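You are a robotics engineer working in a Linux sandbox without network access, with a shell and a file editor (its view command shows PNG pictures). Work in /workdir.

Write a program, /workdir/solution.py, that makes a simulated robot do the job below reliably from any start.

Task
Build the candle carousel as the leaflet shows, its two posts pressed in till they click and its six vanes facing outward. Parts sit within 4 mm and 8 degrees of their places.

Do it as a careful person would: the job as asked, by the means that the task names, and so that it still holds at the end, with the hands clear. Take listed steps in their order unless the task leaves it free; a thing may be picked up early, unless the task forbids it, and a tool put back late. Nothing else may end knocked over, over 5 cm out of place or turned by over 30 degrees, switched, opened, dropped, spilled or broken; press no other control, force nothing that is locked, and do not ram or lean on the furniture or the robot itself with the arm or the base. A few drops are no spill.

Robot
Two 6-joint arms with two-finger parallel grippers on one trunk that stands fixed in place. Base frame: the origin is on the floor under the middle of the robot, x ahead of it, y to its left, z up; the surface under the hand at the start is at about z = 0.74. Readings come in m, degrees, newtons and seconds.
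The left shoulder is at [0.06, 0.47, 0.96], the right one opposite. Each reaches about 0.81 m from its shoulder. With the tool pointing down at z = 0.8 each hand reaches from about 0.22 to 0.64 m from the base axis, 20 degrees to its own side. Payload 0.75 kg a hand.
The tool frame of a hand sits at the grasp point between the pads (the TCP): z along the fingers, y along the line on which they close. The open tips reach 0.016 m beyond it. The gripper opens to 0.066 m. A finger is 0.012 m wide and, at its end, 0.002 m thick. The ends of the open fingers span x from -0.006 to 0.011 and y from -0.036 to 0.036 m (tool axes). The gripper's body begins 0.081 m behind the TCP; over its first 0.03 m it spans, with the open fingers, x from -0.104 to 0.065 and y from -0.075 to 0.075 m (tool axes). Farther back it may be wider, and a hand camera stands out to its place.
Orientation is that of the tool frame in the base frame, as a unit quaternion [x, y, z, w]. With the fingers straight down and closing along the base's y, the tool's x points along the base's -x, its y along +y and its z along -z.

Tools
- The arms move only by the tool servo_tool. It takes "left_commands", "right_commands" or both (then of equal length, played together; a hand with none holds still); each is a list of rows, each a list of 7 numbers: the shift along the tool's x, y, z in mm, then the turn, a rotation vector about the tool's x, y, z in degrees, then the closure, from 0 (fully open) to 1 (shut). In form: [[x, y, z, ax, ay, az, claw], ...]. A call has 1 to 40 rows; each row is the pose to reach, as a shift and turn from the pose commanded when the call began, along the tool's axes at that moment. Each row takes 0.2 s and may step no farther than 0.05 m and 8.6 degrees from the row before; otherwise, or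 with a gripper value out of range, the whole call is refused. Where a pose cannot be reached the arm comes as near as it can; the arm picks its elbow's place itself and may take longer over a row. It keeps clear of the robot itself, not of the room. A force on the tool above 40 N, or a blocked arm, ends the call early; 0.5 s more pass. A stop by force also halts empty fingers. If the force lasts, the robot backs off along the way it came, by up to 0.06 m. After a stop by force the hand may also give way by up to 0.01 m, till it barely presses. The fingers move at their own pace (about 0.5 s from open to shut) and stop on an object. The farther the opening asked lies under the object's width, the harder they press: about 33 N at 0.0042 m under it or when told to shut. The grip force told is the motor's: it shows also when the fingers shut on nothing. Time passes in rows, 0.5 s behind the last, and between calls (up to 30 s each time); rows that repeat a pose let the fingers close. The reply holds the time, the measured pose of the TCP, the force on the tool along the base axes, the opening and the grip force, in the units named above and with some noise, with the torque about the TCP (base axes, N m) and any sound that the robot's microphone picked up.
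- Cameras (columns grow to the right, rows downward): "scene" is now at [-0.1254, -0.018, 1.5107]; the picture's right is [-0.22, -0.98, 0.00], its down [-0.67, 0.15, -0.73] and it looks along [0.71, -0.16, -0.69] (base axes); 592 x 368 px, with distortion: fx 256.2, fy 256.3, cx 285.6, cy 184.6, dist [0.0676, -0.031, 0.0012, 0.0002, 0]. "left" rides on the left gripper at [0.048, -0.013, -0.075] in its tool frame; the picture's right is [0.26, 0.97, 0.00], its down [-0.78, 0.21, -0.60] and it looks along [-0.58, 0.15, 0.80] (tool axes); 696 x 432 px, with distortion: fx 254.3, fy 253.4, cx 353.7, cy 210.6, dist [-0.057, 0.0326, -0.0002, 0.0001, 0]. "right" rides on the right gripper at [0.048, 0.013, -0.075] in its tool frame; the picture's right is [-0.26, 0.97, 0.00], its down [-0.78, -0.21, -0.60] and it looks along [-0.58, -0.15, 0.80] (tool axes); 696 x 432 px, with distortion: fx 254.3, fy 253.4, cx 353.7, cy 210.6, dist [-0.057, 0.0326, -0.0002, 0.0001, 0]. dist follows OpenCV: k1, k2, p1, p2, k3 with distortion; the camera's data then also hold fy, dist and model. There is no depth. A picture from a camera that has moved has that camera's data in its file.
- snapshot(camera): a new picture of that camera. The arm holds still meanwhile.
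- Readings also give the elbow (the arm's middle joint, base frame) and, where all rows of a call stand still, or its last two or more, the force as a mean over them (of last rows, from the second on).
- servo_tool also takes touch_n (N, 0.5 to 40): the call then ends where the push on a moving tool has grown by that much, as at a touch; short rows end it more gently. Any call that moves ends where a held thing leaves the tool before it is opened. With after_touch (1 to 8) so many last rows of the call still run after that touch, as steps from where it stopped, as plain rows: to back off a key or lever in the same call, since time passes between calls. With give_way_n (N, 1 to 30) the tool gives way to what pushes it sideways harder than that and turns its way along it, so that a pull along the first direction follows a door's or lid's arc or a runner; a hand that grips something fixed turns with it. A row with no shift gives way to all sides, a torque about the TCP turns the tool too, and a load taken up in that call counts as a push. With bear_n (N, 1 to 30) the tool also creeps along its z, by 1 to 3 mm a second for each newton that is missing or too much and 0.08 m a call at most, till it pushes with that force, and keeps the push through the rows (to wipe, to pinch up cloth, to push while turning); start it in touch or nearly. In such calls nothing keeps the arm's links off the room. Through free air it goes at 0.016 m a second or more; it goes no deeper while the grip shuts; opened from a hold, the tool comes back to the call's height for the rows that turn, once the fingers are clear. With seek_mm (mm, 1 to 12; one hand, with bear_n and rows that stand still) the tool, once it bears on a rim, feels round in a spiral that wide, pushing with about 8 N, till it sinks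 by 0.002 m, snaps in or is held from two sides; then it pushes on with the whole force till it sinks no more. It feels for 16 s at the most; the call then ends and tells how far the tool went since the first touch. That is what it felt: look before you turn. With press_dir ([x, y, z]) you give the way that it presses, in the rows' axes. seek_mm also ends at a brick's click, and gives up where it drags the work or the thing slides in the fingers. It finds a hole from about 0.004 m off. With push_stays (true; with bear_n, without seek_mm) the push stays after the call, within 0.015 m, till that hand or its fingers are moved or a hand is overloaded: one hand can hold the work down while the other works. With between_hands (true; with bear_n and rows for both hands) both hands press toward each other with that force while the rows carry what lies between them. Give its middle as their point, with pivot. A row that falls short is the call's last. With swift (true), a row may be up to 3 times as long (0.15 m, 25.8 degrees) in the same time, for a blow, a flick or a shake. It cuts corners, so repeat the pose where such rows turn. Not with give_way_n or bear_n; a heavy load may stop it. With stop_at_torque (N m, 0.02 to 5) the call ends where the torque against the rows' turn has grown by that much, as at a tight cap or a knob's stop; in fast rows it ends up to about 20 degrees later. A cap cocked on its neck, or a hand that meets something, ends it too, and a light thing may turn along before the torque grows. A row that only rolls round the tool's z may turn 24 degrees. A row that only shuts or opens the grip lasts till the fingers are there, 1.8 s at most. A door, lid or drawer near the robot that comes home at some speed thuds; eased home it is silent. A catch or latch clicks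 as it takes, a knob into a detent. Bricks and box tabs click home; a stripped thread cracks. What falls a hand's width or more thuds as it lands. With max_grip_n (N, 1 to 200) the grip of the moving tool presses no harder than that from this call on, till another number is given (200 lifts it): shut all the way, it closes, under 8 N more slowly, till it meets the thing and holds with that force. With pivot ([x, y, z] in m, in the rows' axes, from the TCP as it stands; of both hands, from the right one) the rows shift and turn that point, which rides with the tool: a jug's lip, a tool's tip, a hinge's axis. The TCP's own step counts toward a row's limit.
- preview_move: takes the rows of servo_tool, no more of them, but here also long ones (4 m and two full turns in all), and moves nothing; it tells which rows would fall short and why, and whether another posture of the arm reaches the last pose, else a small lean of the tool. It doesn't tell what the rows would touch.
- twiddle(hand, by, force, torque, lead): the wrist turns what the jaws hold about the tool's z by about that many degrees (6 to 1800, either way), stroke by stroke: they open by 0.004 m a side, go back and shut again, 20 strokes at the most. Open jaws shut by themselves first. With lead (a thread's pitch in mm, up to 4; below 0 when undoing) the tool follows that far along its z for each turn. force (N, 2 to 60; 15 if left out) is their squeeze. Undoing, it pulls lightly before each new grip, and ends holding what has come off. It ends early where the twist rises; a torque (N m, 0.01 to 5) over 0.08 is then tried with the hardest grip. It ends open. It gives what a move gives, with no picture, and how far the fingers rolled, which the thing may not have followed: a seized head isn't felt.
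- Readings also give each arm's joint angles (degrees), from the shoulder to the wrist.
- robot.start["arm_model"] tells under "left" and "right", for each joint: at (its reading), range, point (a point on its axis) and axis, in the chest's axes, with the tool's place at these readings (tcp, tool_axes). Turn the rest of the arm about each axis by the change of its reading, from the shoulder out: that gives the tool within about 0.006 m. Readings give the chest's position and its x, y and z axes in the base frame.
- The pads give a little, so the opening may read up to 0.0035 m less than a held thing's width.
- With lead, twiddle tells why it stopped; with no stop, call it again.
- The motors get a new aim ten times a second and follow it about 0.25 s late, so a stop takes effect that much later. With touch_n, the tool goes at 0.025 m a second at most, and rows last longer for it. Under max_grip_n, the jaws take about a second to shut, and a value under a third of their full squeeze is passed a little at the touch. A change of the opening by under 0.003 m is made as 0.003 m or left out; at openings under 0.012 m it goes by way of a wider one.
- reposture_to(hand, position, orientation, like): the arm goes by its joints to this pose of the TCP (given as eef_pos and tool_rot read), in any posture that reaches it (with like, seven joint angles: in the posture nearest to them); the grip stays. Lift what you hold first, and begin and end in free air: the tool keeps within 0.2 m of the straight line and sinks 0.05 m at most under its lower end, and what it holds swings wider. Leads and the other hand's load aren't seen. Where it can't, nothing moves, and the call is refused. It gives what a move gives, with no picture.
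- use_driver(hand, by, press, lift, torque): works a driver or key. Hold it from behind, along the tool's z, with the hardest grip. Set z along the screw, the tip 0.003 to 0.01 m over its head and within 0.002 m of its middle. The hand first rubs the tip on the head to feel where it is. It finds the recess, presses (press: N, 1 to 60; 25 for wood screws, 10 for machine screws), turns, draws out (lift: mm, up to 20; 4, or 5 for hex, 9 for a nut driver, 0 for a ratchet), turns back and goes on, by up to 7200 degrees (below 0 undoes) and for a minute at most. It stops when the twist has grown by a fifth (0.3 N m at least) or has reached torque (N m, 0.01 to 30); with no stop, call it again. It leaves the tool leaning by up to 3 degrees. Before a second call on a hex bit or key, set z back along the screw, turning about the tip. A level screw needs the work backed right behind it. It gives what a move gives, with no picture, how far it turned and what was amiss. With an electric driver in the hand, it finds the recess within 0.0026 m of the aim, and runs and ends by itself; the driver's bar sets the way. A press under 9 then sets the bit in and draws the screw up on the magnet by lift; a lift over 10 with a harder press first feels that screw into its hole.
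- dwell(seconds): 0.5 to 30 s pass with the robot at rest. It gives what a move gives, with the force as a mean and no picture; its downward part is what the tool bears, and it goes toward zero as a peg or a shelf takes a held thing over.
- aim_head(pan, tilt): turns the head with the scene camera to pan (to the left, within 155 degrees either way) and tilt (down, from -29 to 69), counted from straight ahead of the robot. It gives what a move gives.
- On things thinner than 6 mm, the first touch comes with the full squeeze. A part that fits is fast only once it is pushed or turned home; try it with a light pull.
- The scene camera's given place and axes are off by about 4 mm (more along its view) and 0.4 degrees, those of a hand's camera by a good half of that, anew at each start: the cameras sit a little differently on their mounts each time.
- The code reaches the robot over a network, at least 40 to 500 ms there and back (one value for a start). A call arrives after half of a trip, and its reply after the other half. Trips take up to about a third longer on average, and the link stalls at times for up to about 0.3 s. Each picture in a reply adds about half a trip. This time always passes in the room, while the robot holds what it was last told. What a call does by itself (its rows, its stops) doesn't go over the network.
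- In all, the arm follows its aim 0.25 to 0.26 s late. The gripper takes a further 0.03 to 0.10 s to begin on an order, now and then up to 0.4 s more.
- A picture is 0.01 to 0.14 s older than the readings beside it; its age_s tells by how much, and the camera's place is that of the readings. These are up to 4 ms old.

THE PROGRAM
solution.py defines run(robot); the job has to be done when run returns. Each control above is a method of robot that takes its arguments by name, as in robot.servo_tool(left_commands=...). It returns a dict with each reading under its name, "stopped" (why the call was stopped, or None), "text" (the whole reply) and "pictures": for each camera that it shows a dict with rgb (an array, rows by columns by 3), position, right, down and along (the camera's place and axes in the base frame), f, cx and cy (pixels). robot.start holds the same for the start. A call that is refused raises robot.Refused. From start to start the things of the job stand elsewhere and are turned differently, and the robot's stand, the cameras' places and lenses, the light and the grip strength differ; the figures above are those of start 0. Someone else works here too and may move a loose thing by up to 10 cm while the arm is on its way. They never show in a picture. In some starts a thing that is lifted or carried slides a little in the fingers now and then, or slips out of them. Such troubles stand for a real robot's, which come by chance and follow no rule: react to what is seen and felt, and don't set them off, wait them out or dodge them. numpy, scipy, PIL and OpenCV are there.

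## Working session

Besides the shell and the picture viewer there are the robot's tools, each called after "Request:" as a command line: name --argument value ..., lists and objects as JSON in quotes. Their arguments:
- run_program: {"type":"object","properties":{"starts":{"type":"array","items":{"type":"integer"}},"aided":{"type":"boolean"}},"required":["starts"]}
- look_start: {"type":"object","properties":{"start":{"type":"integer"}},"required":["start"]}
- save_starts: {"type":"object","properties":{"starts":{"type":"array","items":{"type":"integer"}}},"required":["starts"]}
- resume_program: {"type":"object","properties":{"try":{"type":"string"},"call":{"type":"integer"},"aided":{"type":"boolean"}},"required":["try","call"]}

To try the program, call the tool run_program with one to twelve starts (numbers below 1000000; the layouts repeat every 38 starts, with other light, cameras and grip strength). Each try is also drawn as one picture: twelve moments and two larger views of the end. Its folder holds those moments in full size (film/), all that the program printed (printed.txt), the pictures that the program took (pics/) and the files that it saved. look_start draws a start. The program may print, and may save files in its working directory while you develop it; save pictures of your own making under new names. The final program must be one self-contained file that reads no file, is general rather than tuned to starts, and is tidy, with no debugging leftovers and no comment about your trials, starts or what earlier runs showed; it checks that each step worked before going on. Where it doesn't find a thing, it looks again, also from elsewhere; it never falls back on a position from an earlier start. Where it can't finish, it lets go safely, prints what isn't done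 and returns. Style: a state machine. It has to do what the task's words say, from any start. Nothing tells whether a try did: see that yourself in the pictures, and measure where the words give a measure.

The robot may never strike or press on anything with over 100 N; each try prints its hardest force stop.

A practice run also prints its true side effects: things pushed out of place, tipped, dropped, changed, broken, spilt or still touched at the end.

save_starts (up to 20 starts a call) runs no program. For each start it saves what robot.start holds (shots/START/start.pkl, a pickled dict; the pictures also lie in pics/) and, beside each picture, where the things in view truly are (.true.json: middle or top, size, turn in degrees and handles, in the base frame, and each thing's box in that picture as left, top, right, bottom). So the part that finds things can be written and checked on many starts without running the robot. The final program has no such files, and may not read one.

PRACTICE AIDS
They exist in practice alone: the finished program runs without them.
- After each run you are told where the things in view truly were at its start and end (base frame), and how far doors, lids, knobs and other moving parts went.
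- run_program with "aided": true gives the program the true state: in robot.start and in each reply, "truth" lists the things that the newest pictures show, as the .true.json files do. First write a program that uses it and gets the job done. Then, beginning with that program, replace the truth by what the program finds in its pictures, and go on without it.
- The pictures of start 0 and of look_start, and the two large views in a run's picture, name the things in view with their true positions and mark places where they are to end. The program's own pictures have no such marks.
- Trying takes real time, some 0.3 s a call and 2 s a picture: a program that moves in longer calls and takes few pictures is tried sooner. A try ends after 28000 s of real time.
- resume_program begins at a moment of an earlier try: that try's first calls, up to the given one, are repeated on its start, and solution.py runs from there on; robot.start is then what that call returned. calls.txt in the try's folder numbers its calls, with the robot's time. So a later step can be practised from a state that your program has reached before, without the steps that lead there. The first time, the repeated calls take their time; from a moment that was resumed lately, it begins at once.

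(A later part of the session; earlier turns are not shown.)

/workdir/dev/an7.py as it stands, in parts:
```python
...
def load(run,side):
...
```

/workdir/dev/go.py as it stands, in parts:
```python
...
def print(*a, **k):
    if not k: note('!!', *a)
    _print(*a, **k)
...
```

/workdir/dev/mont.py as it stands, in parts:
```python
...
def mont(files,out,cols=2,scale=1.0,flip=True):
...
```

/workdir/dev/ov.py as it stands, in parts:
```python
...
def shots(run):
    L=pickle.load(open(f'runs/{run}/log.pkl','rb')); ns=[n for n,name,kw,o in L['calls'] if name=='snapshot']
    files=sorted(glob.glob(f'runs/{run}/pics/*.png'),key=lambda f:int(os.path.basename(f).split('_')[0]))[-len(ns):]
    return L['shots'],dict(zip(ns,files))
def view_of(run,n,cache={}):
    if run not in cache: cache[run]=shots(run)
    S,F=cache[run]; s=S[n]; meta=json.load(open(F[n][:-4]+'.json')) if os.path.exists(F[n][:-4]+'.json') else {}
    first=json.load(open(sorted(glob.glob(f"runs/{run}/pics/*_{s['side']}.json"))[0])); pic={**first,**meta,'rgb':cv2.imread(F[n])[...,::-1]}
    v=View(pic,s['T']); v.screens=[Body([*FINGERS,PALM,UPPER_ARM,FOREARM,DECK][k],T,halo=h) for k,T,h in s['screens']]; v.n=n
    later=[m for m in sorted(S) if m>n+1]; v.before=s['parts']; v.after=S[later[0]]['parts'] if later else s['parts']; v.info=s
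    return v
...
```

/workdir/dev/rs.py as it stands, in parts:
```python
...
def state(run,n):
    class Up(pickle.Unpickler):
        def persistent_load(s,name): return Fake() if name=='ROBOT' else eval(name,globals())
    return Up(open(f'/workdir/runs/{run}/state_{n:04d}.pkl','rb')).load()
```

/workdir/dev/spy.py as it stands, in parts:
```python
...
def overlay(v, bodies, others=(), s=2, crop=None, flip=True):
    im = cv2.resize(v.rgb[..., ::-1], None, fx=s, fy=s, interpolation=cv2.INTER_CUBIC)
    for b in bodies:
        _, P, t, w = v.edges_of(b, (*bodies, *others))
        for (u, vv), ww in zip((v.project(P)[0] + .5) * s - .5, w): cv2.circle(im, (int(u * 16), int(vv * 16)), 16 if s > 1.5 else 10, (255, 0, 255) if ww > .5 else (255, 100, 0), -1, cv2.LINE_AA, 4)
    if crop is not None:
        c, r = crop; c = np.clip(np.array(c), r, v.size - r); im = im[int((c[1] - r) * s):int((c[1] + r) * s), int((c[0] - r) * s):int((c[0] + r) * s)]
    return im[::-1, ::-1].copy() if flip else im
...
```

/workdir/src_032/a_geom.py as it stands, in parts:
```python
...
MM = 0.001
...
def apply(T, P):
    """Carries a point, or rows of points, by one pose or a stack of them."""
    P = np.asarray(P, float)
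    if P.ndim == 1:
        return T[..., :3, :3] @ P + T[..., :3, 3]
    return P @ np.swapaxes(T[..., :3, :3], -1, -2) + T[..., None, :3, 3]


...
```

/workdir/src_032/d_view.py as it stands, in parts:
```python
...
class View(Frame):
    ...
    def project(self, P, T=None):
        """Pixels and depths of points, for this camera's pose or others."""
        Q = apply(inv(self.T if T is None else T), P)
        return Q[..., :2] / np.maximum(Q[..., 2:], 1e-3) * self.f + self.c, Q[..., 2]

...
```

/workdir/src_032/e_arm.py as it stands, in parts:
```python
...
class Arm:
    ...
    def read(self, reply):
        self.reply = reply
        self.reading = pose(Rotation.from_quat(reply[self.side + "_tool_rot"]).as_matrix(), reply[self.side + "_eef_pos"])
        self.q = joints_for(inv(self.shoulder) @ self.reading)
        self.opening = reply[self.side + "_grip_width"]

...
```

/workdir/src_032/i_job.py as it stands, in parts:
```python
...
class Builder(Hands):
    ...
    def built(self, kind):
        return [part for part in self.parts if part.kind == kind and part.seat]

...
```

```bash
cd /workdir; cat src/d_view.py; cat src/dd_find.py | head -110
```

```text
# ----------------------------------------------------------------------------- pictures

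BINS = 8


class Frame:
    """A pose that a fit may change, held to `prior` by the 6 x 6 matrix `hold`; None fixes it."""

    def __init__(self, T, hold=None):
        self.T, self.prior, self.hold = T.copy(), T.copy(), hold


class Body(Frame):
    """A shape at a pose; it hides what lies behind it or within `halo` of that."""

    def __init__(self, shape, T, hold=None, halo=-0.3 * MM):
        super().__init__(T, hold)
        self.shape, self.halo = shape, halo


def holding(shift, spin, R=np.eye(3), lever=(0, 0, 0)):
    """The hold for a pose known to `shift` mm, at `lever` from its origin, and to `spin` degrees.

    Each is one number, or three along the axes of R.
    """
    spread = np.r_[np.ones(3) * shift * MM, np.ones(3) * spin * DEG]
    hold = np.kron(np.eye(2), R.T)
    hold[:3, 3:] = R.T @ np.cross(np.eye(3), lever).T
    return hold / spread[:, None]


def camera_pose(picture):
    axes = np.array([picture["right"], picture["down"], picture["along"]]).T
    return pose(Rotation.from_matrix(axes).as_matrix(), picture["position"])


def direction_bin(normal):
    return np.rint(np.arctan2(normal[..., 1], normal[..., 0]) * BINS / np.pi).astype(int) % BINS


def grid(*spans):
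    """All combinations of values, each given as (half its range, its step)."""
    return np.array(list(itertools.product(*(np.arange(-half, half + step / 2, step) for half, step in spans))))


class View(Frame):
    """A picture freed of its distortion, with the camera's pose and the strength of its edges."""

    def __init__(self, picture, T=None, hold=None, arm=None):
        super().__init__(camera_pose(picture) if T is None else T, hold)
        self.arm = arm
        self.f = np.array([picture["f"], picture.get("fy", picture["f"])])
        self.c = np.array([picture["cx"], picture["cy"]])
        K = np.array([[self.f[0], 0, self.c[0]], [0, self.f[1], self.c[1]], [0, 0, 1]])
        self.size = np.array(picture["rgb"].shape[1::-1])
        u, v = cv2.initUndistortRectifyMap(K, np.array(picture.get("dist", np.zeros(5)), float), None, K,
                                           tuple(self.size), cv2.CV_32FC1)
        self.rgb = cv2.remap(np.ascontiguousarray(picture["rgb"]), u, v, cv2.INTER_CUBIC, None, cv2.BORDER_REPLICATE)
        self.free = (u > 2) & (v > 2) & (u < self.size[0] - 3) & (v < self.size[1] - 3)
        self.soft = cv2.GaussianBlur(np.sqrt(self.rgb.astype(np.float32) + 10), (0, 0), 0.8)
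        self.screens = []  # the robot's own parts as they stood

    def project(self, P, T=None):
        """Pixels and depths of points, for this camera's pose or others."""
        Q = apply(inv(self.T if T is None else T), P)
        return Q[..., :2] / np.maximum(Q[..., 2:], 1e-3) * self.f + self.c, Q[..., 2]

    def rays(self, uv):
        xy = (np.asarray(uv, float) - self.c) / self.f
        return unit(np.concatenate([xy, np.ones_like(xy[..., :1])], -1)) @ self.T[:3, :3].T

    def on_level(self, uv, z):
        ray = self.rays(uv)
        return self.T[:3, 3] + ray * ((z - self.T[2, 3]) / np.minimum(ray[..., 2], -1e-3))[..., None]

    def at(self, layer, uv, outside=0):
        u, v = np.rint(uv[..., 0]).astype(int), np.rint(uv[..., 1]).astype(int)
        inside = (u >= 0) & (v >= 0) & (u < self.size[0]) & (v < self.size[1])
        return np.where(inside, layer[v * inside, u * inside], outside)

    def strength(self, slack):
        """For each of BINS directions, how sure (to 255) an edge across it lies within `slack` pixels."""
        gx, gy = (cv2.Sobel(self.soft, cv2.CV_32F, *d, scale=1 / 8) for d in ((1, 0), (0, 1)))
        xx, yy, xy = (cv2.GaussianBlur((a * b).mean(2), (0, 0), 0.7) for a, b in ((gx, gx), (gy, gy), (gx, gy)))
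        size = np.sqrt(np.hypot(xx - yy, 2 * xy))
        floor = 0.03 + 2.5 * np.median(size[self.free])
        sure = 255 * size ** 2 / (size ** 2 + floor ** 2) * size / (cv2.dilate(size, np.ones((5, 5))) + 1e-6)
        twice = np.arctan2(2 * xy, xx - yy)
        layers = ((sure * np.maximum(np.cos(twice - 2 * np.pi * k / BINS), 0) ** 2).astype(np.uint8) for k in range(BINS))
        disc = cv2.getStructuringElement(cv2.MORPH_ELLIPSE, (2 * slack + 1,) * 2)
        return np.array([cv2.GaussianBlur(cv2.dilate(layer, disc), (0, 0), 0.6 * slack) for layer in layers])

    def best_camera(self, body, cameras, slack):
        """The one among camera poses under which a body's edges best meet the picture's."""
        P, tangent, weight = (values[::2] for values in self.edges_of(body)[1:])
        layers, direction = self.strength(slack), direction_bin(self.normals(P, tangent)[1])
        layers[:, ~self.free] = 64
        layers = np.pad(layers, ((0, 0), (1, 1), (1, 1)), constant_values=64)
        scores = []
        for some in np.array_split(cameras, 1 + len(cameras) // 500):
            u, v = np.moveaxis(np.clip(np.rint(self.project(P, some)[0]), -1, self.size).astype(int) + 1, -1, 0)
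            scores.append(layers[direction, v, u] @ weight)
        return cameras[np.argmax(np.concatenate(scores))]

    def normals(self, P, tangent, T=None):
        uv, depth = self.project(P, T)
        along = self.project(P + tangent * 1e-4, T)[0] - uv
        return uv, unit(along[..., ::-1] * [1, -1]), depth, norm(along) * depth / (1e-4 * self.f[0])

    def edges_of(self, body, others=()):
        """The body's edge points that show here: their numbers, places, tangents and weights."""
        P, tangent, weight, _ = body.shape.outline(apply(inv(body.T), self.T[:3, 3]))
        P, tangent = apply(body.T, P), tangent @ body.T[:3, :3].T
        uv, _, depth, spread = self.normals(P, tangent)
        keep = np.flatnonzero((weight > 0) & (depth > 0.02) & (spread > 0.25) & self.at(self.free, uv, False))
        keep = keep[self.shows(P[keep], [body] + [other for other in others if other is not body])]
        return keep, P[keep], tangent[keep], weight[keep]

    def shows(self, P, others=()):
        """Which points neither the robot nor the other bodies hide."""
        clear = np.ones(len(P), bool)
        for other in (*self.screens, *others):
            back = inv(other.T)
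            clear[clear] = ~other.shape.hides(apply(back, P[clear]), apply(back, self.T[:3, 3]), other.halo)
        return clear

    def covered(self, bodies, grow=0):
        """The pixels that bodies cover."""
        mask = np.zeros(self.free.shape, np.uint8)
        for body in bodies:
            for hull, _ in body.shape.hulls:
                Q = apply(inv(self.T) @ body.T, hull.points)
                front, behind = Q[Q[:, 2] > 0.005], Q[Q[:, 2] <= 0.005]
                if len(front):
                    cut = front[:, None] + (behind - front[:, None]) * ((front[:, None, 2:] - 0.005)
                                                                        / (front[:, None, 2:] - behind[:, 2:]))
                    Q = np.vstack([front, cut.reshape(-1, 3)])
                    cv2.fillConvexPoly(mask, cv2.convexHull((Q[:, :2] / Q[:, 2:] * self.f + self.c).astype(np.int32)), 1)
        return cv2.dilate(mask, np.ones((2 * grow + 1,) * 2)) > 0

    def find_edges(self, uv, normal, reach):
        """For each pixel, how far along its normal the likeliest edge lies, and how sure that is."""
        n = int(reach) + 2
        steps = np.arange(-n, n + 1, dtype=float)
        line = uv[:, None] + normal[:, None] * steps[:, None]
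        side = (normal[:, ::-1] * [1, -1])[:, None]
        profile = sum(cv2.remap(self.soft, (line + k * side).astype(np.float32), None, cv2.INTER_LINEAR, None,
                                cv2.BORDER_REPLICATE) for k in (-1.5, 0, 1.5)) / 3
        slope = np.sqrt(np.mean((profile[:, 2:] - profile[:, :-2]) ** 2, 2)) / 2
        before, size, after = slope[:, :-2], slope[:, 1:-1], slope[:, 2:]
        place = steps[2:-2] + np.clip(0.5 * (after - before) / np.maximum(2 * size - before - after, 1e-6), -1, 1)
        sure = size ** 2 / (size ** 2 + 0.1 ** 2) * (size >= before) * (size > after)
        sure = sure * self.at(self.free, line[:, 2:-2], False)
        best = np.argmax(sure * size ** 0.3 * np.exp(-0.5 * (place / (0.6 * reach)) ** 2), 1)
        rows = np.arange(len(uv))
        return place[rows, best], sure[rows, best]

    def pull(self, P, normal):
        """How many pixels along its normal each point moves per metre of shift."""
        Q = apply(inv(self.T), P)
        g = normal * self.f / Q[:, 2:]
        return np.c_[g, -np.sum(g * Q[:, :2], 1) / Q[:, 2]] @ self.T[:3, :3].T


def fit(views, bodies, others=(), reaches=(6, 4, 3, 2, 2), riders=(), noise=2.0):
    """Moves the free views and bodies till the edges of the bodies, and of what rides on them, lie on the pictures'."""
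    free = [frame for frame in (*views, *bodies) if frame.hold is not None]
    slot = {id(frame): slice(6 * i, 6 * i + 6) for i, frame in enumerate(free)}
    for reach in reaches:
        matches = []
        for rider in riders:
            rider.T = rider.parent.T @ rider.local
        for view, shown in itertools.product(views, (*bodies, *riders)):
            body = shown.parent if shown in riders else shown
            if view.hold is not None or body.hold is not None:
                _, P, tangent, weight = view.edges_of(shown, (*bodies, *others))
                if len(P):
                    uv, normal = view.normals(P, tangent)[:2]
                    offset, sure = view.find_edges(uv, normal, reach)
                    matches.append((view, body, apply(inv(body.T), P), normal, np.sum(uv * normal, 1) + offset,
                                    weight * sure))
        for _ in range(3):
            H, g = np.zeros((6 * len(free),) * 2), np.zeros(6 * len(free))
            for frame in free:
                s = slot[id(frame)]
                H[s, s] = frame.hold.T @ frame.hold
                g[s] = H[s, s] @ gap(frame.prior, frame.T)
            for view, body, local, normal, goal, weight in matches:
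                P = apply(body.T, local)
                miss = goal - np.sum(view.project(P)[0] * normal, 1)
                w = weight / (1 + (miss / (0.3 * reach)) ** 2) / noise ** 2
                pull = view.pull(P, normal)
                parts = [(slot[id(frame)], sign * np.c_[pull, np.cross(P - frame.T[:3, 3], pull)])
                         for frame, sign in ((view, -1), (body, 1)) if frame.hold is not None]
                for s, J in parts:
                    g[s] += J.T @ (w * miss)
                    for s2, J2 in parts:
                        H[s, s2] += (J.T * w) @ J2
            step = np.linalg.solve(H, g)
            for frame in free:
                frame.T = nudged(frame.T, step[slot[id(frame)]])
    spread = np.linalg.inv(H)
    for frame in free:
        frame.spread = spread[slot[id(frame)], slot[id(frame)]]


def agreement(views, body, others=()):
    """The share of a body's visible edge points that lie on edges of the pictures, and their number."""
    hits = count = 0.0
    for view in views:
        _, P, tangent, weight = view.edges_of(body, others)
        if len(P):
            uv, normal, depth, _ = view.normals(P, tangent)
            offset, sure = view.find_edges(uv, normal, 2)
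            hits += np.sum(weight * sure * (np.abs(offset) < 1 + 0.2 * MM * view.f[0] / depth))
            count += weight.sum()
    return hits / max(count, 1), count


# ----------------------------------------------------------------------------- finding parts

UNSEEN = 0.3   # the edge strength counted where a picture shows nothing
BORDER = 64
SIGHTS = unit(np.random.default_rng(0).normal(size=(250, 3)))
PALE, DARK = ((-0.14, -0.1, 4.6), (0.22, 0.5, 6)), ((0.12, 0.1, 3.8), (0.55, 1.2, 5.45))
RED, GREEN = ((0.25, -0.2, 4), (2, 0.22, 6)), ((-0.9, 0.35, 3.8), (-0.2, 1.4, 6))
# For each kind: its colour as ranges of log(r/g), log(g/b) and log(brightness), and points that show it.
COLOURS = {
    "base": (DARK, [(x, y, 17) for x in (-25, 25) for y in (-50, 0, 50)]),
    "tealight": (RED, [(x, y, 15) for x in (-9, 9) for y in (-9, 9)]),
    "post": (PALE, [(0, 0, z) for z in (18, 50, 80, 110)]),
    "rotor": (PALE, [(x, y, 22) for x in (-22, 22) for y in (-22, 22)]),
    "tree": (GREEN, [(0, 0, z) for z in (11, 19, 27, 35)]),
    "bridge": (DARK, [(0, y, 4) for y in (-55, -20, 20, 55)]),
    "hub": (DARK, [(x, y, 10) for x in (-18, 18) for y in (-18, 18)]),
    "vane": (PALE, [(0, 0, 22), (22, 0, 26), (42, 0, 26), (58, 0, 26)]),
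}


def attitudes(kind):
    """The ways a loose part may stand, lie or lean."""
    if kind in ("vane", "bridge"):
        ways = itertools.product(range(0, 360, 9), (-18, -6, 6, 18, 30), range(0, 360, 20)) if kind == "vane" else \
            itertools.product(range(0, 180, 4), (-30, -15, 0, 15, 30, 90), (-10, -5, 0, 5, 10))
        return euler("ZYX", *np.array(list(ways)).T * DEG)
    tilts = dict(tealight=(0, 15, 30, 90), hub=(0, 12, 24, 150, 180), rotor=(0, 10, 20, 27, 35, 100, 108),
                 post=(0, 76, 83, 90), tree=(0, 25, 90, 105, 120))[kind]
    step = 5 * MM / SHAPES[kind].radius
    return np.vstack([euler("ZY", np.linspace(0, 2 * np.pi, 1 + int(2 * np.pi * np.sin(tilt) / step), False), tilt)
                      for tilt in np.array(tilts) * DEG])


@functools.cache
def sketches(kind):
    """A few edge points, with their tangents, that show from each of SIGHTS."""
    shape, found = SHAPES[kind], []
    for sight in SIGHTS:
        eye = shape.middle + 0.3 * sight
        P, tangent, weight, out = shape.outline(eye)
        keep = (weight > 0) & (norm(out) > 0) & (np.abs(tangent @ sight) < 0.9) & ~shape.hides(P, eye)
        keep = np.flatnonzero(keep)
        chosen = [keep[0]]
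        while len(chosen) < 32:
            chosen.append(keep[norm(np.cross(P[keep, None] - P[chosen], sight)).min(1).argmax()])
        found.append([P[chosen], tangent[chosen]])
    return np.array(found)


def tint_of(soft):
    return 2 * np.log(soft) @ np.array([[1, 0, 1 / 3], [-1, 1, 1 / 3], [0, -1, 1 / 3]], np.float32)


class Evidence:
    """What one picture says for one kind of part: its edge strengths and where its colour shows."""

    def __init__(self, view, kind, known, slack, covers=()):
        self.view, self.kind = view, kind
        (low, high), self.cores = COLOURS[kind][0], np.array(COLOURS[kind][1]) * MM
        tint = tint_of(view.soft)
        colour = cv2.GaussianBlur(np.all((tint > low) & (tint < high), 2).astype(np.float32), (0, 0), slack)
        layers = np.concatenate([view.strength(slack), [colour * 255]]).astype(np.uint8)
        for body in known:
            P, tangent = view.edges_of(body)[1:3]
            ends = np.rint([view.project(P + side * tangent * body.shape.step * MM / 2)[0] for side in (-1, 1)])
            lines, direction = np.swapaxes(ends, 0, 1).astype(np.int32), direction_bin(view.normals(P, tangent)[1])
            for k, layer in enumerate(layers[:BINS]):
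                explained = np.full(layer.shape, 255, np.uint8)
                cv2.polylines(explained, lines[(direction - k + 1) % BINS < 3], False, UNSEEN * 255, 2 * slack + 3)
                np.minimum(layer, explained, layer)
        layers[:, ~view.free | view.covered([*view.screens, Body(LEAFLET, np.eye(4))]) | view.covered(covers, 6)] = UNSEEN * 255
        self.layers = np.pad(layers, ((0, 0), (BORDER, BORDER), (BORDER, BORDER)), constant_values=UNSEEN * 255)

    def colour(self, P):
        return self.view.at(self.layers[BINS, BORDER:, BORDER:], self.view.project(P)[0], UNSEEN * 255) / 255

    def marks(self, T):
        """How well the holes in a part's top show at each pose; from 0 to 1."""
        edges = SHAPES[self.kind].edges
        P, tangent = np.hsplit(edges[np.sum(edges[:, 6:9] * edges[:, 9:12], 1) > 0.99, :6], 2)
        uv, normal = self.view.normals(apply(T, P), tangent @ np.swapaxes(T[:, :3, :3], 1, 2))[:2]
        u, v = np.moveaxis(np.rint(np.clip(uv, -1, self.view.size)).astype(int) + BORDER, -1, 0)
        return self.layers[direction_bin(normal), v, u].mean(1) / 255

    def score(self, T, shifts=np.zeros((1, 3))):
        """How well each pose (rows), moved by each small shift (columns), fits; from 0 to 1."""
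        view, middle = self.view, SHAPES[self.kind].middle
        sight = np.argmax((apply(inv(T), view.T[:3, 3]) - middle) @ SIGHTS.T, 1)
        P, tangent = np.moveaxis(sketches(self.kind)[sight], 1, 0)
        uv, normal = view.normals(apply(T, P), tangent @ np.swapaxes(T[:, :3, :3], 1, 2))[:2]
        layer = np.c_[direction_bin(normal), np.full((len(T), len(self.cores)), BINS)]
        uv = np.clip(np.hstack([uv, view.project(apply(T, self.cores))[0]]), -BORDER / 2, view.size + BORDER / 2 - 2)
        centre = apply(T, middle).mean(0)
        moves = np.clip(view.project(centre + shifts)[0] - view.project(centre)[0], -BORDER / 2, BORDER / 2)
        height, width = self.layers.shape[1:]
        places = (np.rint(uv + BORDER) @ [1, width] + layer * height * width).astype(np.int32)
        values = self.layers.ravel()[places.T[..., None] + (np.rint(moves) @ [1, width]).astype(np.int32)]
        edges, colour = values[:P.shape[1]].sum(0, np.uint16), values[P.shape[1]:].sum(0, np.uint16)
        return (0.7 * edges / P.shape[1] + 0.3 * colour / len(self.cores)) / 255


def floors(spot, radius, bodies):
    """The heights on which something near a spot may rest."""
    around = spot + grid((1, 0.5), (1, 0.5), (0, 1)) * radius
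    tops = np.full(len(around), -MAT_THICK * MM)
    for body in bodies:
        P = apply(inv(body.T), around)[:, :2]
        for _, _, low, high in body.shape.solids:
            if (high - low)[:2].min() > 0.02 > (high - low)[2]:
                below = np.all((P > low[:2]) & (P < high[:2]), 1)
```

```bash
cd /workdir; for r in 131 145 39 48 59 54 61 62 71; do echo "=== $r"; grep -n -E "^(inspected|revolve|  turned|  shove|!!|== (inspect|align|wind_up))" runs/032_start$r/notes.txt | awk -F: -v OFS=: '{print}' | sed -E 's/ +/ /g' | cut -c1-210 | tac | awk '/== inspect/{c++} {a[NR]=$0; if($0 ~ /== inspect/) last=NR} END{for(i=1;i<=last;i++) print a[i]}' | tac; done | head -150
```

```text
=== 131
599:== inspect n=1230 t=2483.8 cpu=431
624:inspected [('base', [12.1, -17.3, 0.2], np.float64(-2.7)), ('rotor', [12.2, -17.4, 3.7], np.float64(-48.6)), ('hub', [12.9, -18.7, 143.2], np.float64(139.9))]
625:== align n=1242 t=2527.2 cpu=445
626:revolve rotor -35.000 1 left push 2.550 [-23.94 -3.59 45.57] [ 0.78 -0.28 -0.56] [ 0.28 -0.64 0.72] [0.92 0.4 0. ]
627: shove [ 0.09 0.18 -0.35]
628: shove [-0.58 -0.15 0.19]
629: shove [-0.62 -1.48 0.34]
631:== inspect n=1252 t=2564.8 cpu=450
656:inspected [('base', [12.2, -17.3, 0.1], np.float64(-2.6)), ('rotor', [12.2, -17.5, 3.6], np.float64(-84.3)), ('hub', [11.5, -19.4, 143.4], np.float64(123.0))]
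657:== align n=1263 t=2600.3 cpu=464
658:revolve rotor -8.350 1 left push 1.958 [-9.45 10.61 57.52] [ 0.85 -0.15 -0.5 ] [-0.04 -0.97 0.22] [ 1. 0.02 -0. ]
659: shove [ 1.57 1.95 -0.93]
660: shove [-1.11 -1.22 0.05]
661: shove [ 0.97 0.97 -0.54]
663:== inspect n=1273 t=2639.7 cpu=469
688:inspected [('base', [12.2, -17.4, 0.2], np.float64(-2.7)), ('rotor', [12.4, -17.5, 3.8], np.float64(-84.6)), ('hub', [13.2, -18.0, 143.4], np.float64(122.7))]
689:== align n=1284 t=2678.6 cpu=482
690:revolve hub 24.575 1 right hub 0.900 [-0. -1.71 19.3 ] [ 0.26 0.19 -0.95]
696: turned 24.712 147.295
698:== inspect n=1297 t=2711.3 cpu=483
723:inspected [('base', [12.1, -17.5, 0.2], np.float64(-2.6)), ('rotor', [12.3, -17.4, 3.8], np.float64(-84.5)), ('hub', [13.4, -16.7, 143.2], np.float64(146.9))]
724:== align n=1309 t=2749.9 cpu=494
725:revolve rotor -8.071 1 right push 2.845 [-8.49 11.76 57.17] [ 0.87 -0.32 -0.37] [-0.01 0.76 -0.66] [ 1. -0.01 0. ]
726: shove [-1.06 -0.92 -0.15]
727: shove [-0.68 -0.57 -0.58]
728: shove [-0.62 0.36 0.13]
730:== inspect n=1318 t=2780.2 cpu=499
755:inspected [('base', [12.1, -17.5, 0.2], np.float64(-2.6)), ('rotor', [12.1, -17.3, 3.3], np.float64(-93.7)), ('hub', [14.0, -17.4, 143.1], np.float64(146.8))]
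756:== wind_up n=1330 t=2822.4 cpu=519
757:!! The carousel is built.
=== 145
587:== inspect n=1258 t=2060.6 cpu=465
612:inspected [('base', [2.7, -3.2, 0.1], np.float64(0.8)), ('rotor', [2.7, -3.2, 3.4], np.float64(106.0)), ('hub', [1.1, -4.0, 142.9], np.float64(27.1))]
613:== align n=1270 t=2095.8 cpu=483
614:revolve rotor -15.234 1 left push 1.739 [-24.05 21.52 58.23] [ 0.89 0.16 -0.44] [ 0.17 -0.98 -0. ] [ 0.99 0.15 -0. ]
615: shove [ 0.69 2.24 -1.68]
616: shove [ 0.16 -0.27 -0.17]
617: shove [-0.07 -1.09 0.36]
619:== inspect n=1280 t=2141.1 cpu=494
644:inspected [('base', [2.7, -3.0, 0.1], np.float64(0.9)), ('rotor', [2.8, -2.9, 3.5], np.float64(89.4)), ('hub', [2.8, -2.7, 143.2], np.float64(26.6))]
645:== align n=1292 t=2193.0 cpu=530
646:revolve hub 4.349 1 right hub 0.562 [ 1.48 0.86 19.3 ] [ 0.18 0.28 -0.94]
658: turned 4.464 30.771
660:== inspect n=1316 t=2241.7 cpu=535
672:!! inspect: a tree did not stay where it was put
680:== inspect n=1340 t=2310.8 cpu=555
692:!! inspect: a tree did not stay where it was put
700:== inspect n=1363 t=2382.2 cpu=575
725:inspected [('base', [2.7, -2.9, 0.1], np.float64(0.7)), ('rotor', [2.7, -2.9, 3.5], np.float64(96.7)), ('hub', [0.6, -3.5, 143.0], np.float64(31.0))]
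726:== wind_up n=1374 t=2418.9 cpu=598
727:!! The carousel is built.
=== 39
588:== inspect n=1229 t=2255.9 cpu=418
613:inspected [('base', [-4.0, -3.0, -0.1], np.float64(-2.8)), ('rotor', [-3.8, -3.0, 3.4], np.float64(-92.1)), ('hub', [-4.7, -4.1, 143.1], np.float64(-26.5))]
614:== align n=1241 t=2300.5 cpu=439
615:revolve hub -6.299 1 left hub 0.741 [ 2.17 -1.25 19.67] [ 0.29 -0.41 -0.87]
627: turned -6.358 -33.570
629:== inspect n=1267 t=2359.1 cpu=443
654:inspected [('base', [-3.9, -3.8, 0.2], np.float64(-3.0)), ('rotor', [-3.9, -3.7, 3.5], np.float64(-80.0)), ('hub', [-4.7, -2.0, 143.3], np.float64(-33.8))]
655:== align n=1278 t=2394.1 cpu=459
656:revolve rotor -12.998 1 left push 3.176 [-28.21 23.03 57.56] [ 0.89 0.16 -0.44] [ 0.17 -0.98 -0. ] [1. 0.08 0. ]
657: shove [ 0.8 -0.53 1.57]
658: shove [ 0.64 -1.33 -0.51]
659: shove [-0.78 0.5 0.29]
661:== inspect n=1288 t=2436.9 cpu=468
673:!! inspect: a tree did not stay where it was put
681:== inspect n=1313 t=2514.0 cpu=491
706:inspected [('base', [-4.1, -3.0, 0.0], np.float64(-3.0)), ('rotor', [-3.7, -2.9, 3.5], np.float64(-91.4)), ('hub', [-4.1, -1.3, 143.2], np.float64(-33.8))]
707:== wind_up n=1325 t=2558.5 cpu=507
708:!! The carousel is built.
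=== 48
681:== inspect n=1391 t=2416.8 cpu=438
706:inspected [('base', [6.3, 2.7, -0.0], np.float64(-0.4)), ('rotor', [6.5, 2.9, 3.5], np.float64(119.0)), ('hub', [7.7, 2.4, 143.1], np.float64(154.6))]
707:== align n=1403 t=2460.7 cpu=458
708:revolve rotor -29.426 1 right push 3.192 [-25.3 23.99 45.11] [ 0.81 -0.3 -0.5 ] [ 0.09 -0.79 0.61] [0.97 0.22 0. ]
709: shove [-2.19 -2.63 -2.54]
710: shove [ 0.23 -0.35 -0.52]
711: shove [-0.68 0.96 0.47]
713:== inspect n=1412 t=2502.2 cpu=466
738:inspected [('base', [6.1, 2.8, 0.1], np.float64(-0.6)), ('rotor', [6.4, 3.0, 3.7], np.float64(93.4)), ('hub', [7.6, 3.8, 143.2], np.float64(133.4))]
739:== align n=1424 t=2543.8 cpu=480
740:revolve rotor -4.015 1 right push 2.415 [-13.77 32.29 56.79] [ 0.85 -0.15 -0.5 ] [-0.04 -0.97 0.22] [1. 0.01 0. ]
741: shove [ 1.47 0.77 -0.4 ]
742: shove [-1.43 -0.2 1.06]
743: shove [ 1.58 -0.81 -0.34]
745:== inspect n=1433 t=2578.3 cpu=486
770:inspected [('base', [6.3, 2.7, -0.0], np.float64(-0.5)), ('rotor', [6.6, 2.9, 3.6], np.float64(92.0)), ('hub', [7.6, 3.8, 143.3], np.float64(132.9))]
771:== align n=1445 t=2622.2 cpu=502
772:revolve hub 16.654 1 right hub 0.393 [-0. -0.87 19.08] [ 0.12 0.12 -0.99]
778: turned 16.361 149.489
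780:== inspect n=1458 t=2655.2 cpu=505
805:inspected [('base', [6.1, 3.2, 0.2], np.float64(-0.7)), ('rotor', [6.1, 3.2, 3.5], np.float64(106.3)), ('hub', [5.9, 4.4, 143.0], np.float64(149.7))]
806:== align n=1470 t=2689.9 cpu=522
807:revolve rotor -16.966 1 right push 3.069 [-20.77 28.66 44.25] [ 0.81 -0.3 -0.5 ] [ 0.09 -0.79 0.61] [ 0.99 0.13 -0. ]
808: shove [ 0.83 -1.52 0.74]
809: shove [ 0.65 1.41 -1.91]
810: shove [-0.64 -0.6 1.31]
812:== inspect n=1479 t=2728.8 cpu=528
837:inspected [('base', [6.1, 2.8, 0.1], np.float64(-0.6)), ('rotor', [6.4, 2.9, 3.7], np.float64(91.8)), ('hub', [6.8, 4.4, 143.2], np.float64(149.3))]
838:== wind_up n=1491 t=2769.6 cpu=542
839:!! The carousel is built.
=== 59
644:== inspect n=1292 t=2390.5 cpu=423
654:!! inspect: a tree did not stay where it was put
662:== inspect n=1316 t=2461.9 cpu=442
687:inspected [('base', [2.2, -0.8, 0.2], np.float64(-3.0)), ('rotor', [2.2, -0.7, 3.7], np.float64(83.4)), ('hub', [3.3, 0.6, 143.1], np.float64(167.8))]
688:== align n=1328 t=2502.7 cpu=461
689:revolve hub -20.846 1 right hub 0.851 [-0. -1.71 19.3 ] [ 0.05 0.32 -0.95]
695: turned -20.687 147.465
697:== inspect n=1342 t=2542.1 cpu=463
722:inspected [('base', [2.1, -0.5, 0.3], np.float64(-3.0)), ('rotor', [2.0, -0.4, 3.7], np.float64(83.8)), ('hub', [3.4, 1.1, 143.3], np.float64(147.0))]
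723:== wind_up n=1354 t=2578.2 cpu=482
724:!! The carousel is built.
=== 54
634:== inspect n=1347 t=2459.6 cpu=459
659:inspected [('base', [-2.4, -6.7, 0.1], np.float64(1.2)), ('rotor', [-2.3, -6.7, 3.6], np.float64(-90.6)), ('hub', [-0.9, -7.7, 143.1], np.float64(-46.8))]
660:== align n=1359 t=2503.5 cpu=473
661:revolve hub 17.950 1 left hub 0.932 [ 2.17 -1.25 19.67] [ 0.1 -0.47 -0.88]
667: turned 17.970 -28.074
669:== inspect n=1374 t=2540.9 cpu=475
694:inspected [('base', [-2.3, -6.8, 0.0], np.float64(1.2)), ('rotor', [-2.2, -6.7, 3.6], np.float64(-87.9)), ('hub', [-0.6, -8.3, 143.2], np.float64(-28.2))]
695:== wind_up n=1385 t=2576.4 cpu=492
696:!! The carousel is built.
=== 61
738:== inspect n=1608 t=2591.3 cpu=546
763:inspected [('base', [7.0, 5.4, 0.4], np.float64(-1.2)), ('rotor', [7.1, 5.2, 3.8], np.float64(90.5)), ('hub', [8.6, 5.5, 143.2], np.float64(89.8))]
764:== wind_up n=1620 t=2627.8 cpu=565
765:!! The carousel is built.
=== 62
501:== inspect n=1010 t=1793.4 cpu=387
526:inspected [('base', [2.4, 2.8, 0.3], np.float64(0.6)), ('rotor', [2.4, 2.8, 3.7], np.float64(-91.0)), ('hub', [3.6, 1.2, 143.2], np.float64(25.2))]
527:== align n=1022 t=1836.1 cpu=410
528:revolve hub 5.441 1 left hub 0.766 [-0. -2.5 19.67] [ 0.2 -0.43 -0.88]
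534: turned 5.402 30.337
536:== inspect n=1038 t=1880.1 cpu=413
561:inspected [('base', [2.3, 2.7, 0.3], np.float64(0.7)), ('rotor', [2.2, 2.9, 3.6], np.float64(-91.0)), ('hub', [1.8, 1.9, 143.2], np.float64(30.5))]
562:== wind_up n=1049 t=1914.8 cpu=433
563:!! The carousel is built.
=== 71
561:== inspect n=1222 t=2134.8 cpu=414
586:inspected [('base', [7.4, 3.2, 0.1], np.float64(-1.0)), ('rotor', [7.5, 3.0, 3.4], np.float64(87.6)), ('hub', [9.1, 3.5, 143.2], np.float64(-28.3))]
587:== wind_up n=1234 t=2175.6 cpu=436
588:!! The carousel is built.
```

```bash
cd /workdir; cat dev/ov.py | head -50; cat dev/rs.py | head -60; cat dev/lp.py; sed -n 730,756p runs/032_start131/notes.txt | sed -E 's/ +/ /g' | cut -c1-200; cat src/c_models.py | sed -n 1,170p | grep -n -i -E "rotor|tree|hub|SWEEP|PERIODS" | cut -c1-220
```

```text
"""ov.py RUN KIND N1 N2..: crops round the nearest part of a kind, raw and with the program's estimate (after that picture)"""
exec(open('dev/rs.py').read())
def shots(run):
    L=pickle.load(open(f'runs/{run}/log.pkl','rb')); ns=[n for n,name,kw,o in L['calls'] if name=='snapshot']
    files=sorted(glob.glob(f'runs/{run}/pics/*.png'),key=lambda f:int(os.path.basename(f).split('_')[0]))[-len(ns):]
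    return L['shots'],dict(zip(ns,files))
def view_of(run,n,cache={}):
    if run not in cache: cache[run]=shots(run)
    S,F=cache[run]; s=S[n]; meta=json.load(open(F[n][:-4]+'.json')) if os.path.exists(F[n][:-4]+'.json') else {}
    first=json.load(open(sorted(glob.glob(f"runs/{run}/pics/*_{s['side']}.json"))[0])); pic={**first,**meta,'rgb':cv2.imread(F[n])[...,::-1]}
    v=View(pic,s['T']); v.screens=[Body([*FINGERS,PALM,UPPER_ARM,FOREARM,DECK][k],T,halo=h) for k,T,h in s['screens']]; v.n=n
    later=[m for m in sorted(S) if m>n+1]; v.before=s['parts']; v.after=S[later[0]]['parts'] if later else s['parts']; v.info=s
    return v
def crop(v,part,others=(),size=230,marks=True):
    c,d=v.project(apply(part.T,part.shape.middle)); r=int(np.clip(1.15*part.shape.radius*v.f[0]/d,20,200))
    return cv2.resize(overlay(v,[part] if marks else [],others,s=size/2/r,crop=(c,r)),(size,size))
if sys.argv[0].endswith('ov.py'):
    run,kind=sys.argv[1:3]; ims=[]
    for n in map(int,sys.argv[3:]):
        v=view_of(run,n); p=Part(kind,min((T for k,T in v.before if k==kind),key=lambda T:norm(T[:3,3]-v.T[:3,3])))
        ims+=[crop(v,p,marks=False),crop(v,p)]; cv2.putText(ims[-1],str(n),(3,14),0,.5,(255,0,255))
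    mont(ims,'pics/m.png',6)
"""offline access to a saved state: s=state(run,n)"""
import sys; __name__='p'; exec(open('dev/p1.py').read())
def state(run,n):
    class Up(pickle.Unpickler):
        def persistent_load(s,name): return Fake() if name=='ROBOT' else eval(name,globals())
    return Up(open(f'/workdir/runs/{run}/state_{n:04d}.pkl','rb')).load()
"""lp.py RUN N1 N2 ... [-c cols] [-s scale]: the program's pictures at those call numbers, turned upright"""
import sys,glob,os,pickle,cv2,numpy as np
sys.path.insert(0,'/workdir/dev'); from mont import mont
a=sys.argv[1:]; opt=lambda k,d:(lambda i:(float(a[i+1]),a.__delitem__(slice(i,i+2)))[0])(a.index(k)) if k in a else d
cols=int(opt('-c',2)); sc=opt('-s',.9); run=a[0]
ns=[n for n,name,kw,o in pickle.load(open(f'runs/{run}/log.pkl','rb'))['calls'] if name=='snapshot']
files=[f for f in sorted(glob.glob(f'runs/{run}/pics/*.png'),key=lambda f:int(os.path.basename(f).split('_')[0]))][-len(ns):]
if len(a)==1: print([(n,os.path.basename(f).split('_')[1][0]) for n,f in zip(ns,files)]); sys.exit()
ims=[]
for n in map(int,a[1:]):
    k=int(np.argmin(np.abs(np.array(ns)-n))); im=cv2.resize(cv2.imread(files[k])[::-1,::-1],None,fx=sc,fy=sc,interpolation=cv2.INTER_AREA); cv2.putText(im,f'{ns[k]} {os.path.basename(files[k])}',(3,14),0,.5,(255,0,255)); ims.append(im)
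mont(ims,'pics/m.png',cols)
== inspect n=1318 t=2780.2 cpu=499
 rests [-0.1 0.15 0.03 0.22 -0.15 0. ] 0.78 51 [ 67.76 -60.85 12.48] [ 0.98 3.08 57.2 ] base (np.float64(0.82), 187) [ 12.1 -17.45 0.25 0.01 -0. -2.59]
 seated tealight [-0.58 -0.14 0.24 -2.85 1.64 29.46]
 rests [-0.25 0.15 0.03 0.45 -0.08 -0.01] 0.84 53 [-44.58 24.85 13.46] [ 1.16 0.08 57.28] base (np.float64(0.82), 187) [ 12.11 -17.45 0.24 0.01 -0. -2.6 ]
 seated tealight [-0.4 -1. 1.22 -0.14 1.15 -0.36]
 rests [-0.18 0.14 0.08 0.24 -0.02 0. ] 0.69 61 [71.93 21.02 13.02] [-0.27 1.1 57.28] base (np.float64(0.82), 186) [ 12.1 -17.47 0.23 0.01 -0. -2.59]
 seated tealight [ -0.12 0.45 0.78 -0.91 -0.73 -44.78]
 rests [-0.12 0.13 0.19 0.55 -0.27 0. ] 0.77 12 [-48.92 -54.22 12.73] [-0.8 -0.7 57.29] base (np.float64(0.81), 187) [ 12.11 -17.47 0.22 0.01 -0. -2.59]
 seated tealight [ -1.15 1.23 0.52 1. -0.44 -45.25]
 rests [ 4.5 -0.11 0.8 0.56 0.28 -0.03] 0.72 137 [ 14.79 -46.36 23.55] [ 0.31 -0.55 57.29] base (np.float64(0.81), 187) [ 12.12 -17.47 0.22 0.01 -0.01 -2.59]
 seated tree [-0.18 4.49 0.8 -0.32 0.54 -0.03]
 rests [-0.46 0.52 -0.61 -0.04 1.95 0.02] 0.65 133 [13.53 12.15 22.12] [ 1.98 0.05 57.26] base (np.float64(0.81), 187) [ 12.11 -17.47 0.22 0.01 -0.01 -2.59]
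 seated tree [-0.49 -0.49 -0.61 -1.94 -0.16 0.02]
 rests [ 0.18 -0.12 0.89 -1.86 -0.67 -0.57] 0.66 209 [ 16.01 15.39 144.21] [ 0.31 1.66 57.27] base (np.float64(0.82), 186) [ 12.12 -17.47 0.22 0.01 -0.01 -2.59]
 seated vane [-0.11 -0.17 0.9 -0.78 1.81 -0.6 ]
 rests [-0.16 -0.01 0.44 -0.84 1.14 0.13] 0.66 230 [ 43.29 -2.56 143.23] [ 2.11 0.65 57.25] base (np.float64(0.81), 186) [ 12.12 -17.47 0.22 0.01 -0.01 -2.59]
 seated vane [-0.15 0.07 0.44 -0.24 1.39 0.11]
 rests [-0.14 0.18 1.1 1.26 0.99 -0.34] 0.73 293 [ 41.47 -35.32 143.82] [ 1.95 -1.45 57.24] base (np.float64(0.81), 186) [ 12.12 -17.47 0.22 0.01 -0.01 -2.59]
 seated vane [-0.23 0.07 1.1 0.52 1.51 -0.33]
 rests [-0.24 -0.14 0.87 -1.52 -0.98 -0.06] 0.71 269 [-13.86 0.49 144.64] [-0.01 1.33 57.28] base (np.float64(0.81), 186) [ 12.12 -17.47 0.22 0.01 -0.01 -2.59]
 seated vane [ 0.14 0.26 0.87 0.74 1.65 -0.08]
 rests [-0.08 -0.06 0.93 1.28 0.05 -0.35] 0.71 262 [ 12.09 -50.44 144.09] [ 1.02 -1.48 57.27] base (np.float64(0.81), 186) [ 12.12 -17.47 0.22 0.01 -0.01 -2.59]
 seated vane [ 0.06 -0.09 0.93 -0.12 1.28 -0.32]
 rests [ 0.27 -0.54 0.93 -0.44 -2.05 -0.05] 0.74 230 [-15.18 -32.86 144.62] [-1.08 0.25 57.29] base (np.float64(0.81), 186) [ 12.12 -17.47 0.22 0.01 -0.01 -2.6 ]
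 seated vane [ 0.02 0.6 0.94 1.31 1.63 -0.05]
inspected [('base', [12.1, -17.5, 0.2], np.float64(-2.6)), ('rotor', [12.1, -17.3, 3.3], np.float64(-93.7)), ('hub', [14.0, -17.4, 143.1], np.float64(146.8))]
== wind_up n=1330 t=2822.4 cpu=519
10:TREE_HOLES = [(29, 0), (-29, 0)]
13:HUB_TOP = 15.2
18:COUNTS = dict(tealight=4, post=2, rotor=1, tree=2, bridge=1, hub=1, vane=6)
19:PERIODS = dict(rotor=180 * DEG, hub=60 * DEG)  # the parts that spin, and the turns after which they look the same
22:    "tree": [(100, 215, 9, 0), (100, 165, 9, 0)],
23:    "rotor": [(-5, 290, 0, 0)],
70:def rotor_shape():
73:    for at in TREE_HOLES:
83:def tree_shape():
96:def hub_shape():
97:    s = turned_shape(3.5, (42.6, 0), (42.6, HUB_TOP), (9.6, HUB_TOP), (9.6, 33.2), (5.9, 38))
99:        s.square(7.3, HUB_TOP, VANE_RING * turn(Z, spin)[:2, 0], spin)
112:SWEEP = turned_shape(20, (104, 14), (104, 38)).done()  # the room that the vanes take as the hub turns
123:    "rotor": rotor_shape().done(),
124:    "tree": tree_shape().done(),
126:    "hub": hub_shape().done(),
```

```bash
cd /workdir; cat > dev/iv.py <<'E'
"""iv.py RUN A B: the inspect pictures between calls A and B with the state at B drawn on them"""
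exec(open('dev/ov.py').read().replace("sys.argv[0].endswith('ov.py')","False"))
run,a,b=sys.argv[1],int(sys.argv[2]),int(sys.argv[3])
s=state(run,b); S,F=shots(run); ims=[]
for n in sorted(S):
    if a<n<=b:
        v=view_of(run,n); ps=s.built('rotor')+s.built('tree')
        c,d=v.project(apply(s.base.T,Z*0.06)); r=int(np.clip(0.075*v.f[0]/d,20,210))
        print(n,v.info['side'],(v.T[:3,3]/MM).round(),d.round(3))
        for marks in (0,1):
            im=cv2.resize(overlay(v,ps if marks else [],s.parts,s=380/2/r,crop=(c,r)),(380,380)); cv2.putText(im,str(n),(3,14),0,.5,(255,0,255)); ims.append(im)
mont(ims,'pics/m.png',4)
E
OMP_NUM_THREADS=1 python dev/iv.py 032_start131 1318 1330 2>&1 | tail
```

```text
1322 left [-180.  -29.   92.] 0.176
1324 left [-22. 119. 239.] 0.137
1328 right [  21. -260.  146.] 0.223
1330 right [-112.  -29.  271.] 0.175
```

View /workdir/pics/m.png

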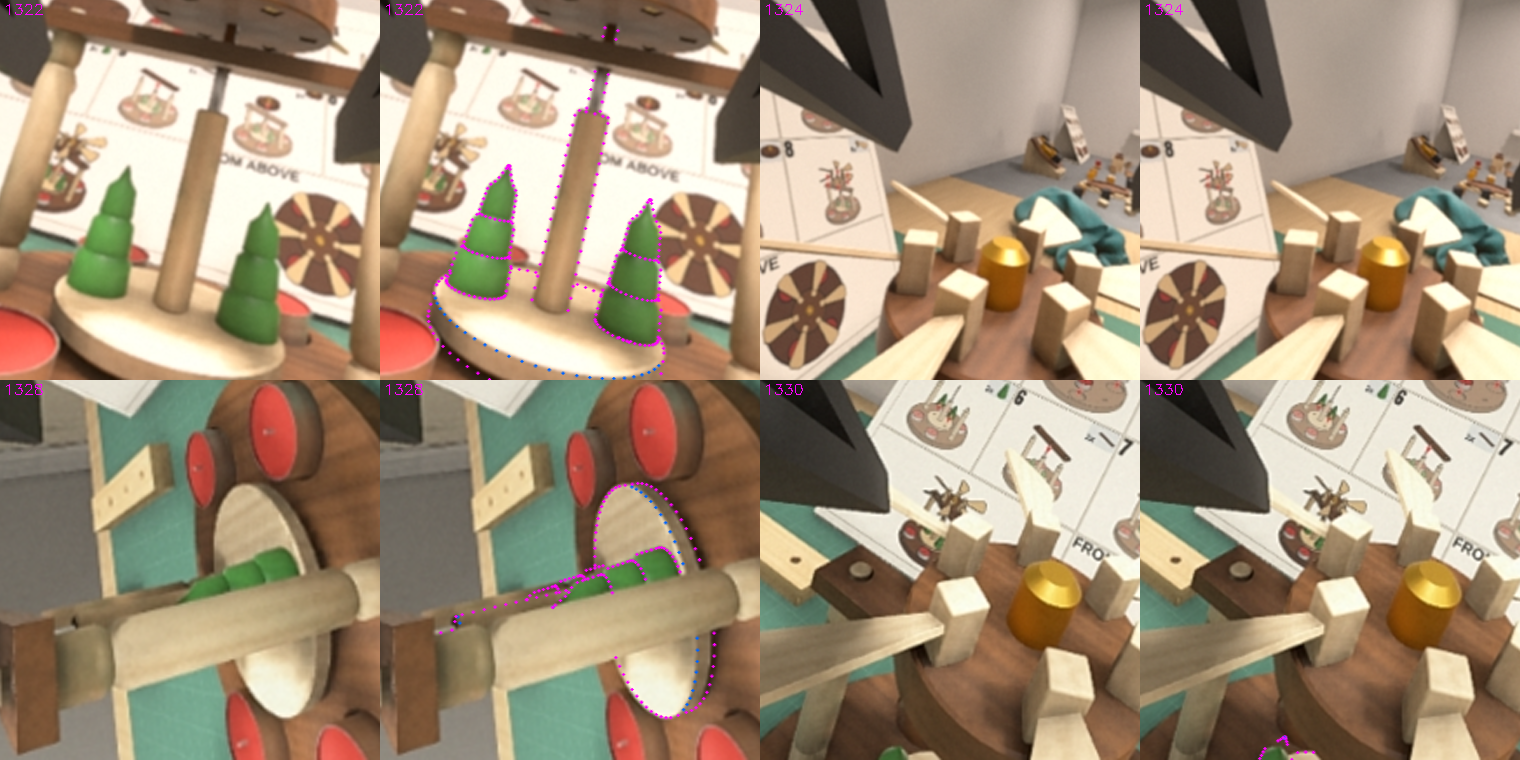

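```bash
cd /workdir; python dev/lp.py 032_start131 | tr ')' '\n' | tail -32 | tr '\n' ' ' | cut -c1-600; echo; python - <<'E'
import pickle
L=pickle.load(open('runs/032_start131/log.pkl','rb'))
for n,name,kw,o in L['calls']:
    if 1263<n<=1273 or 1309<n<=1318: print(n,name,{k:(len(v) if isinstance(v,list) else v) for k,v in kw.items()},o.get('left_grip_width'),o.get('right_grip_width'),o.get('left_contact_force'),o.get('right_contact_force'))
E
```

```text
, (1236, 'l' , (1240, 'r' , (1242, 'r' , (1246, 'l' , (1248, 'l' , (1250, 'l' , (1255, 'l' , (1257, 'l' , (1261, 'r' , (1263, 'r' , (1267, 'l' , (1269, 'l' , (1271, 'l' , (1276, 'l' , (1278, 'l' , (1282, 'r' , (1284, 'r' , (1287, 'r' , (1291, 'r' , (1297, 'r' , (1301, 'l' , (1303, 'l' , (1307, 'r' , (1309, 'r' , (1312, 'r' , (1314, 'r' , (1316, 'r' , (1322, 'l' , (1324, 'l' , (1328, 'r' , (1330, 'r' ] 

1264 servo_tool {'right_commands': 14} 0.066 0.0658 [2.6, -0.2, -0.4] [5.3, 2.5, 4.1]
1265 servo_tool {'left_commands': 2, 'max_grip_n': 200} 0.0088 0.0658 [0.0, 0.9, -2.5] [4.0, 2.1, 3.8]
1266 servo_tool {'left_commands': 27} 0.0088 0.0658 [-3.9, 8.6, 3.1] [2.9, 0.9, 2.1]
1267 snapshot {'camera': 'left'} None None None None
1268 servo_tool {'left_commands': 7} 0.0088 0.0658 [-5.3, 8.9, 2.7] [2.6, 1.6, 0.8]
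1269 snapshot {'camera': 'left'} None None None None
1270 servo_tool {'left_commands': 5} 0.0088 0.0658 [-4.6, 8.0, 3.6] [2.5, 1.5, 1.0]
1271 snapshot {'camera': 'left'} None None None None
1272 servo_tool {'left_commands': 6} 0.0088 0.0658 [-4.9, 9.1, 2.5] [2.9, 1.6, 0.9]
1273 servo_tool {'left_commands': 8} 0.0088 0.0658 [4.2, -9.4, -4.7] [1.8, 0.7, 0.8]
1310 servo_tool {'right_commands': 2, 'max_grip_n': 200} 0.066 0.0099 [2.2, -1.1, 0.7] [-3.6, -5.9, -1.6]
1311 servo_tool {'right_commands': 16} 0.066 0.0099 [1.6, -0.1, 1.0] [-4.5, -9.6, 3.8]
1312 snapshot {'camera': 'right'} None None None None
1313 servo_tool {'right_commands': 7} 0.066 0.0099 [2.1, 0.3, 0.8] [0.5, 3.0, 2.0]
1314 snapshot {'camera': 'right'} None None None None
1315 servo_tool {'right_commands': 5} 0.066 0.0099 [0.8, -1.7, 0.7] [-4.6, -9.5, 4.1]
1316 snapshot {'camera': 'right'} None None None None
1317 servo_tool {'right_commands': 6} 0.066 0.0099 [1.0, -1.2, 0.8] [-5.8, -9.5, 3.3]
1318 servo_tool {'right_commands': 8} 0.066 0.0099 [1.7, -0.4, 0.2] [4.2, 9.5, -4.5]
```

```bash
cd /workdir; python dev/lp.py 032_start131 1250 1269 1271 1314 1316 1307 -c 2 -s 1
```

```text
(no output)
```

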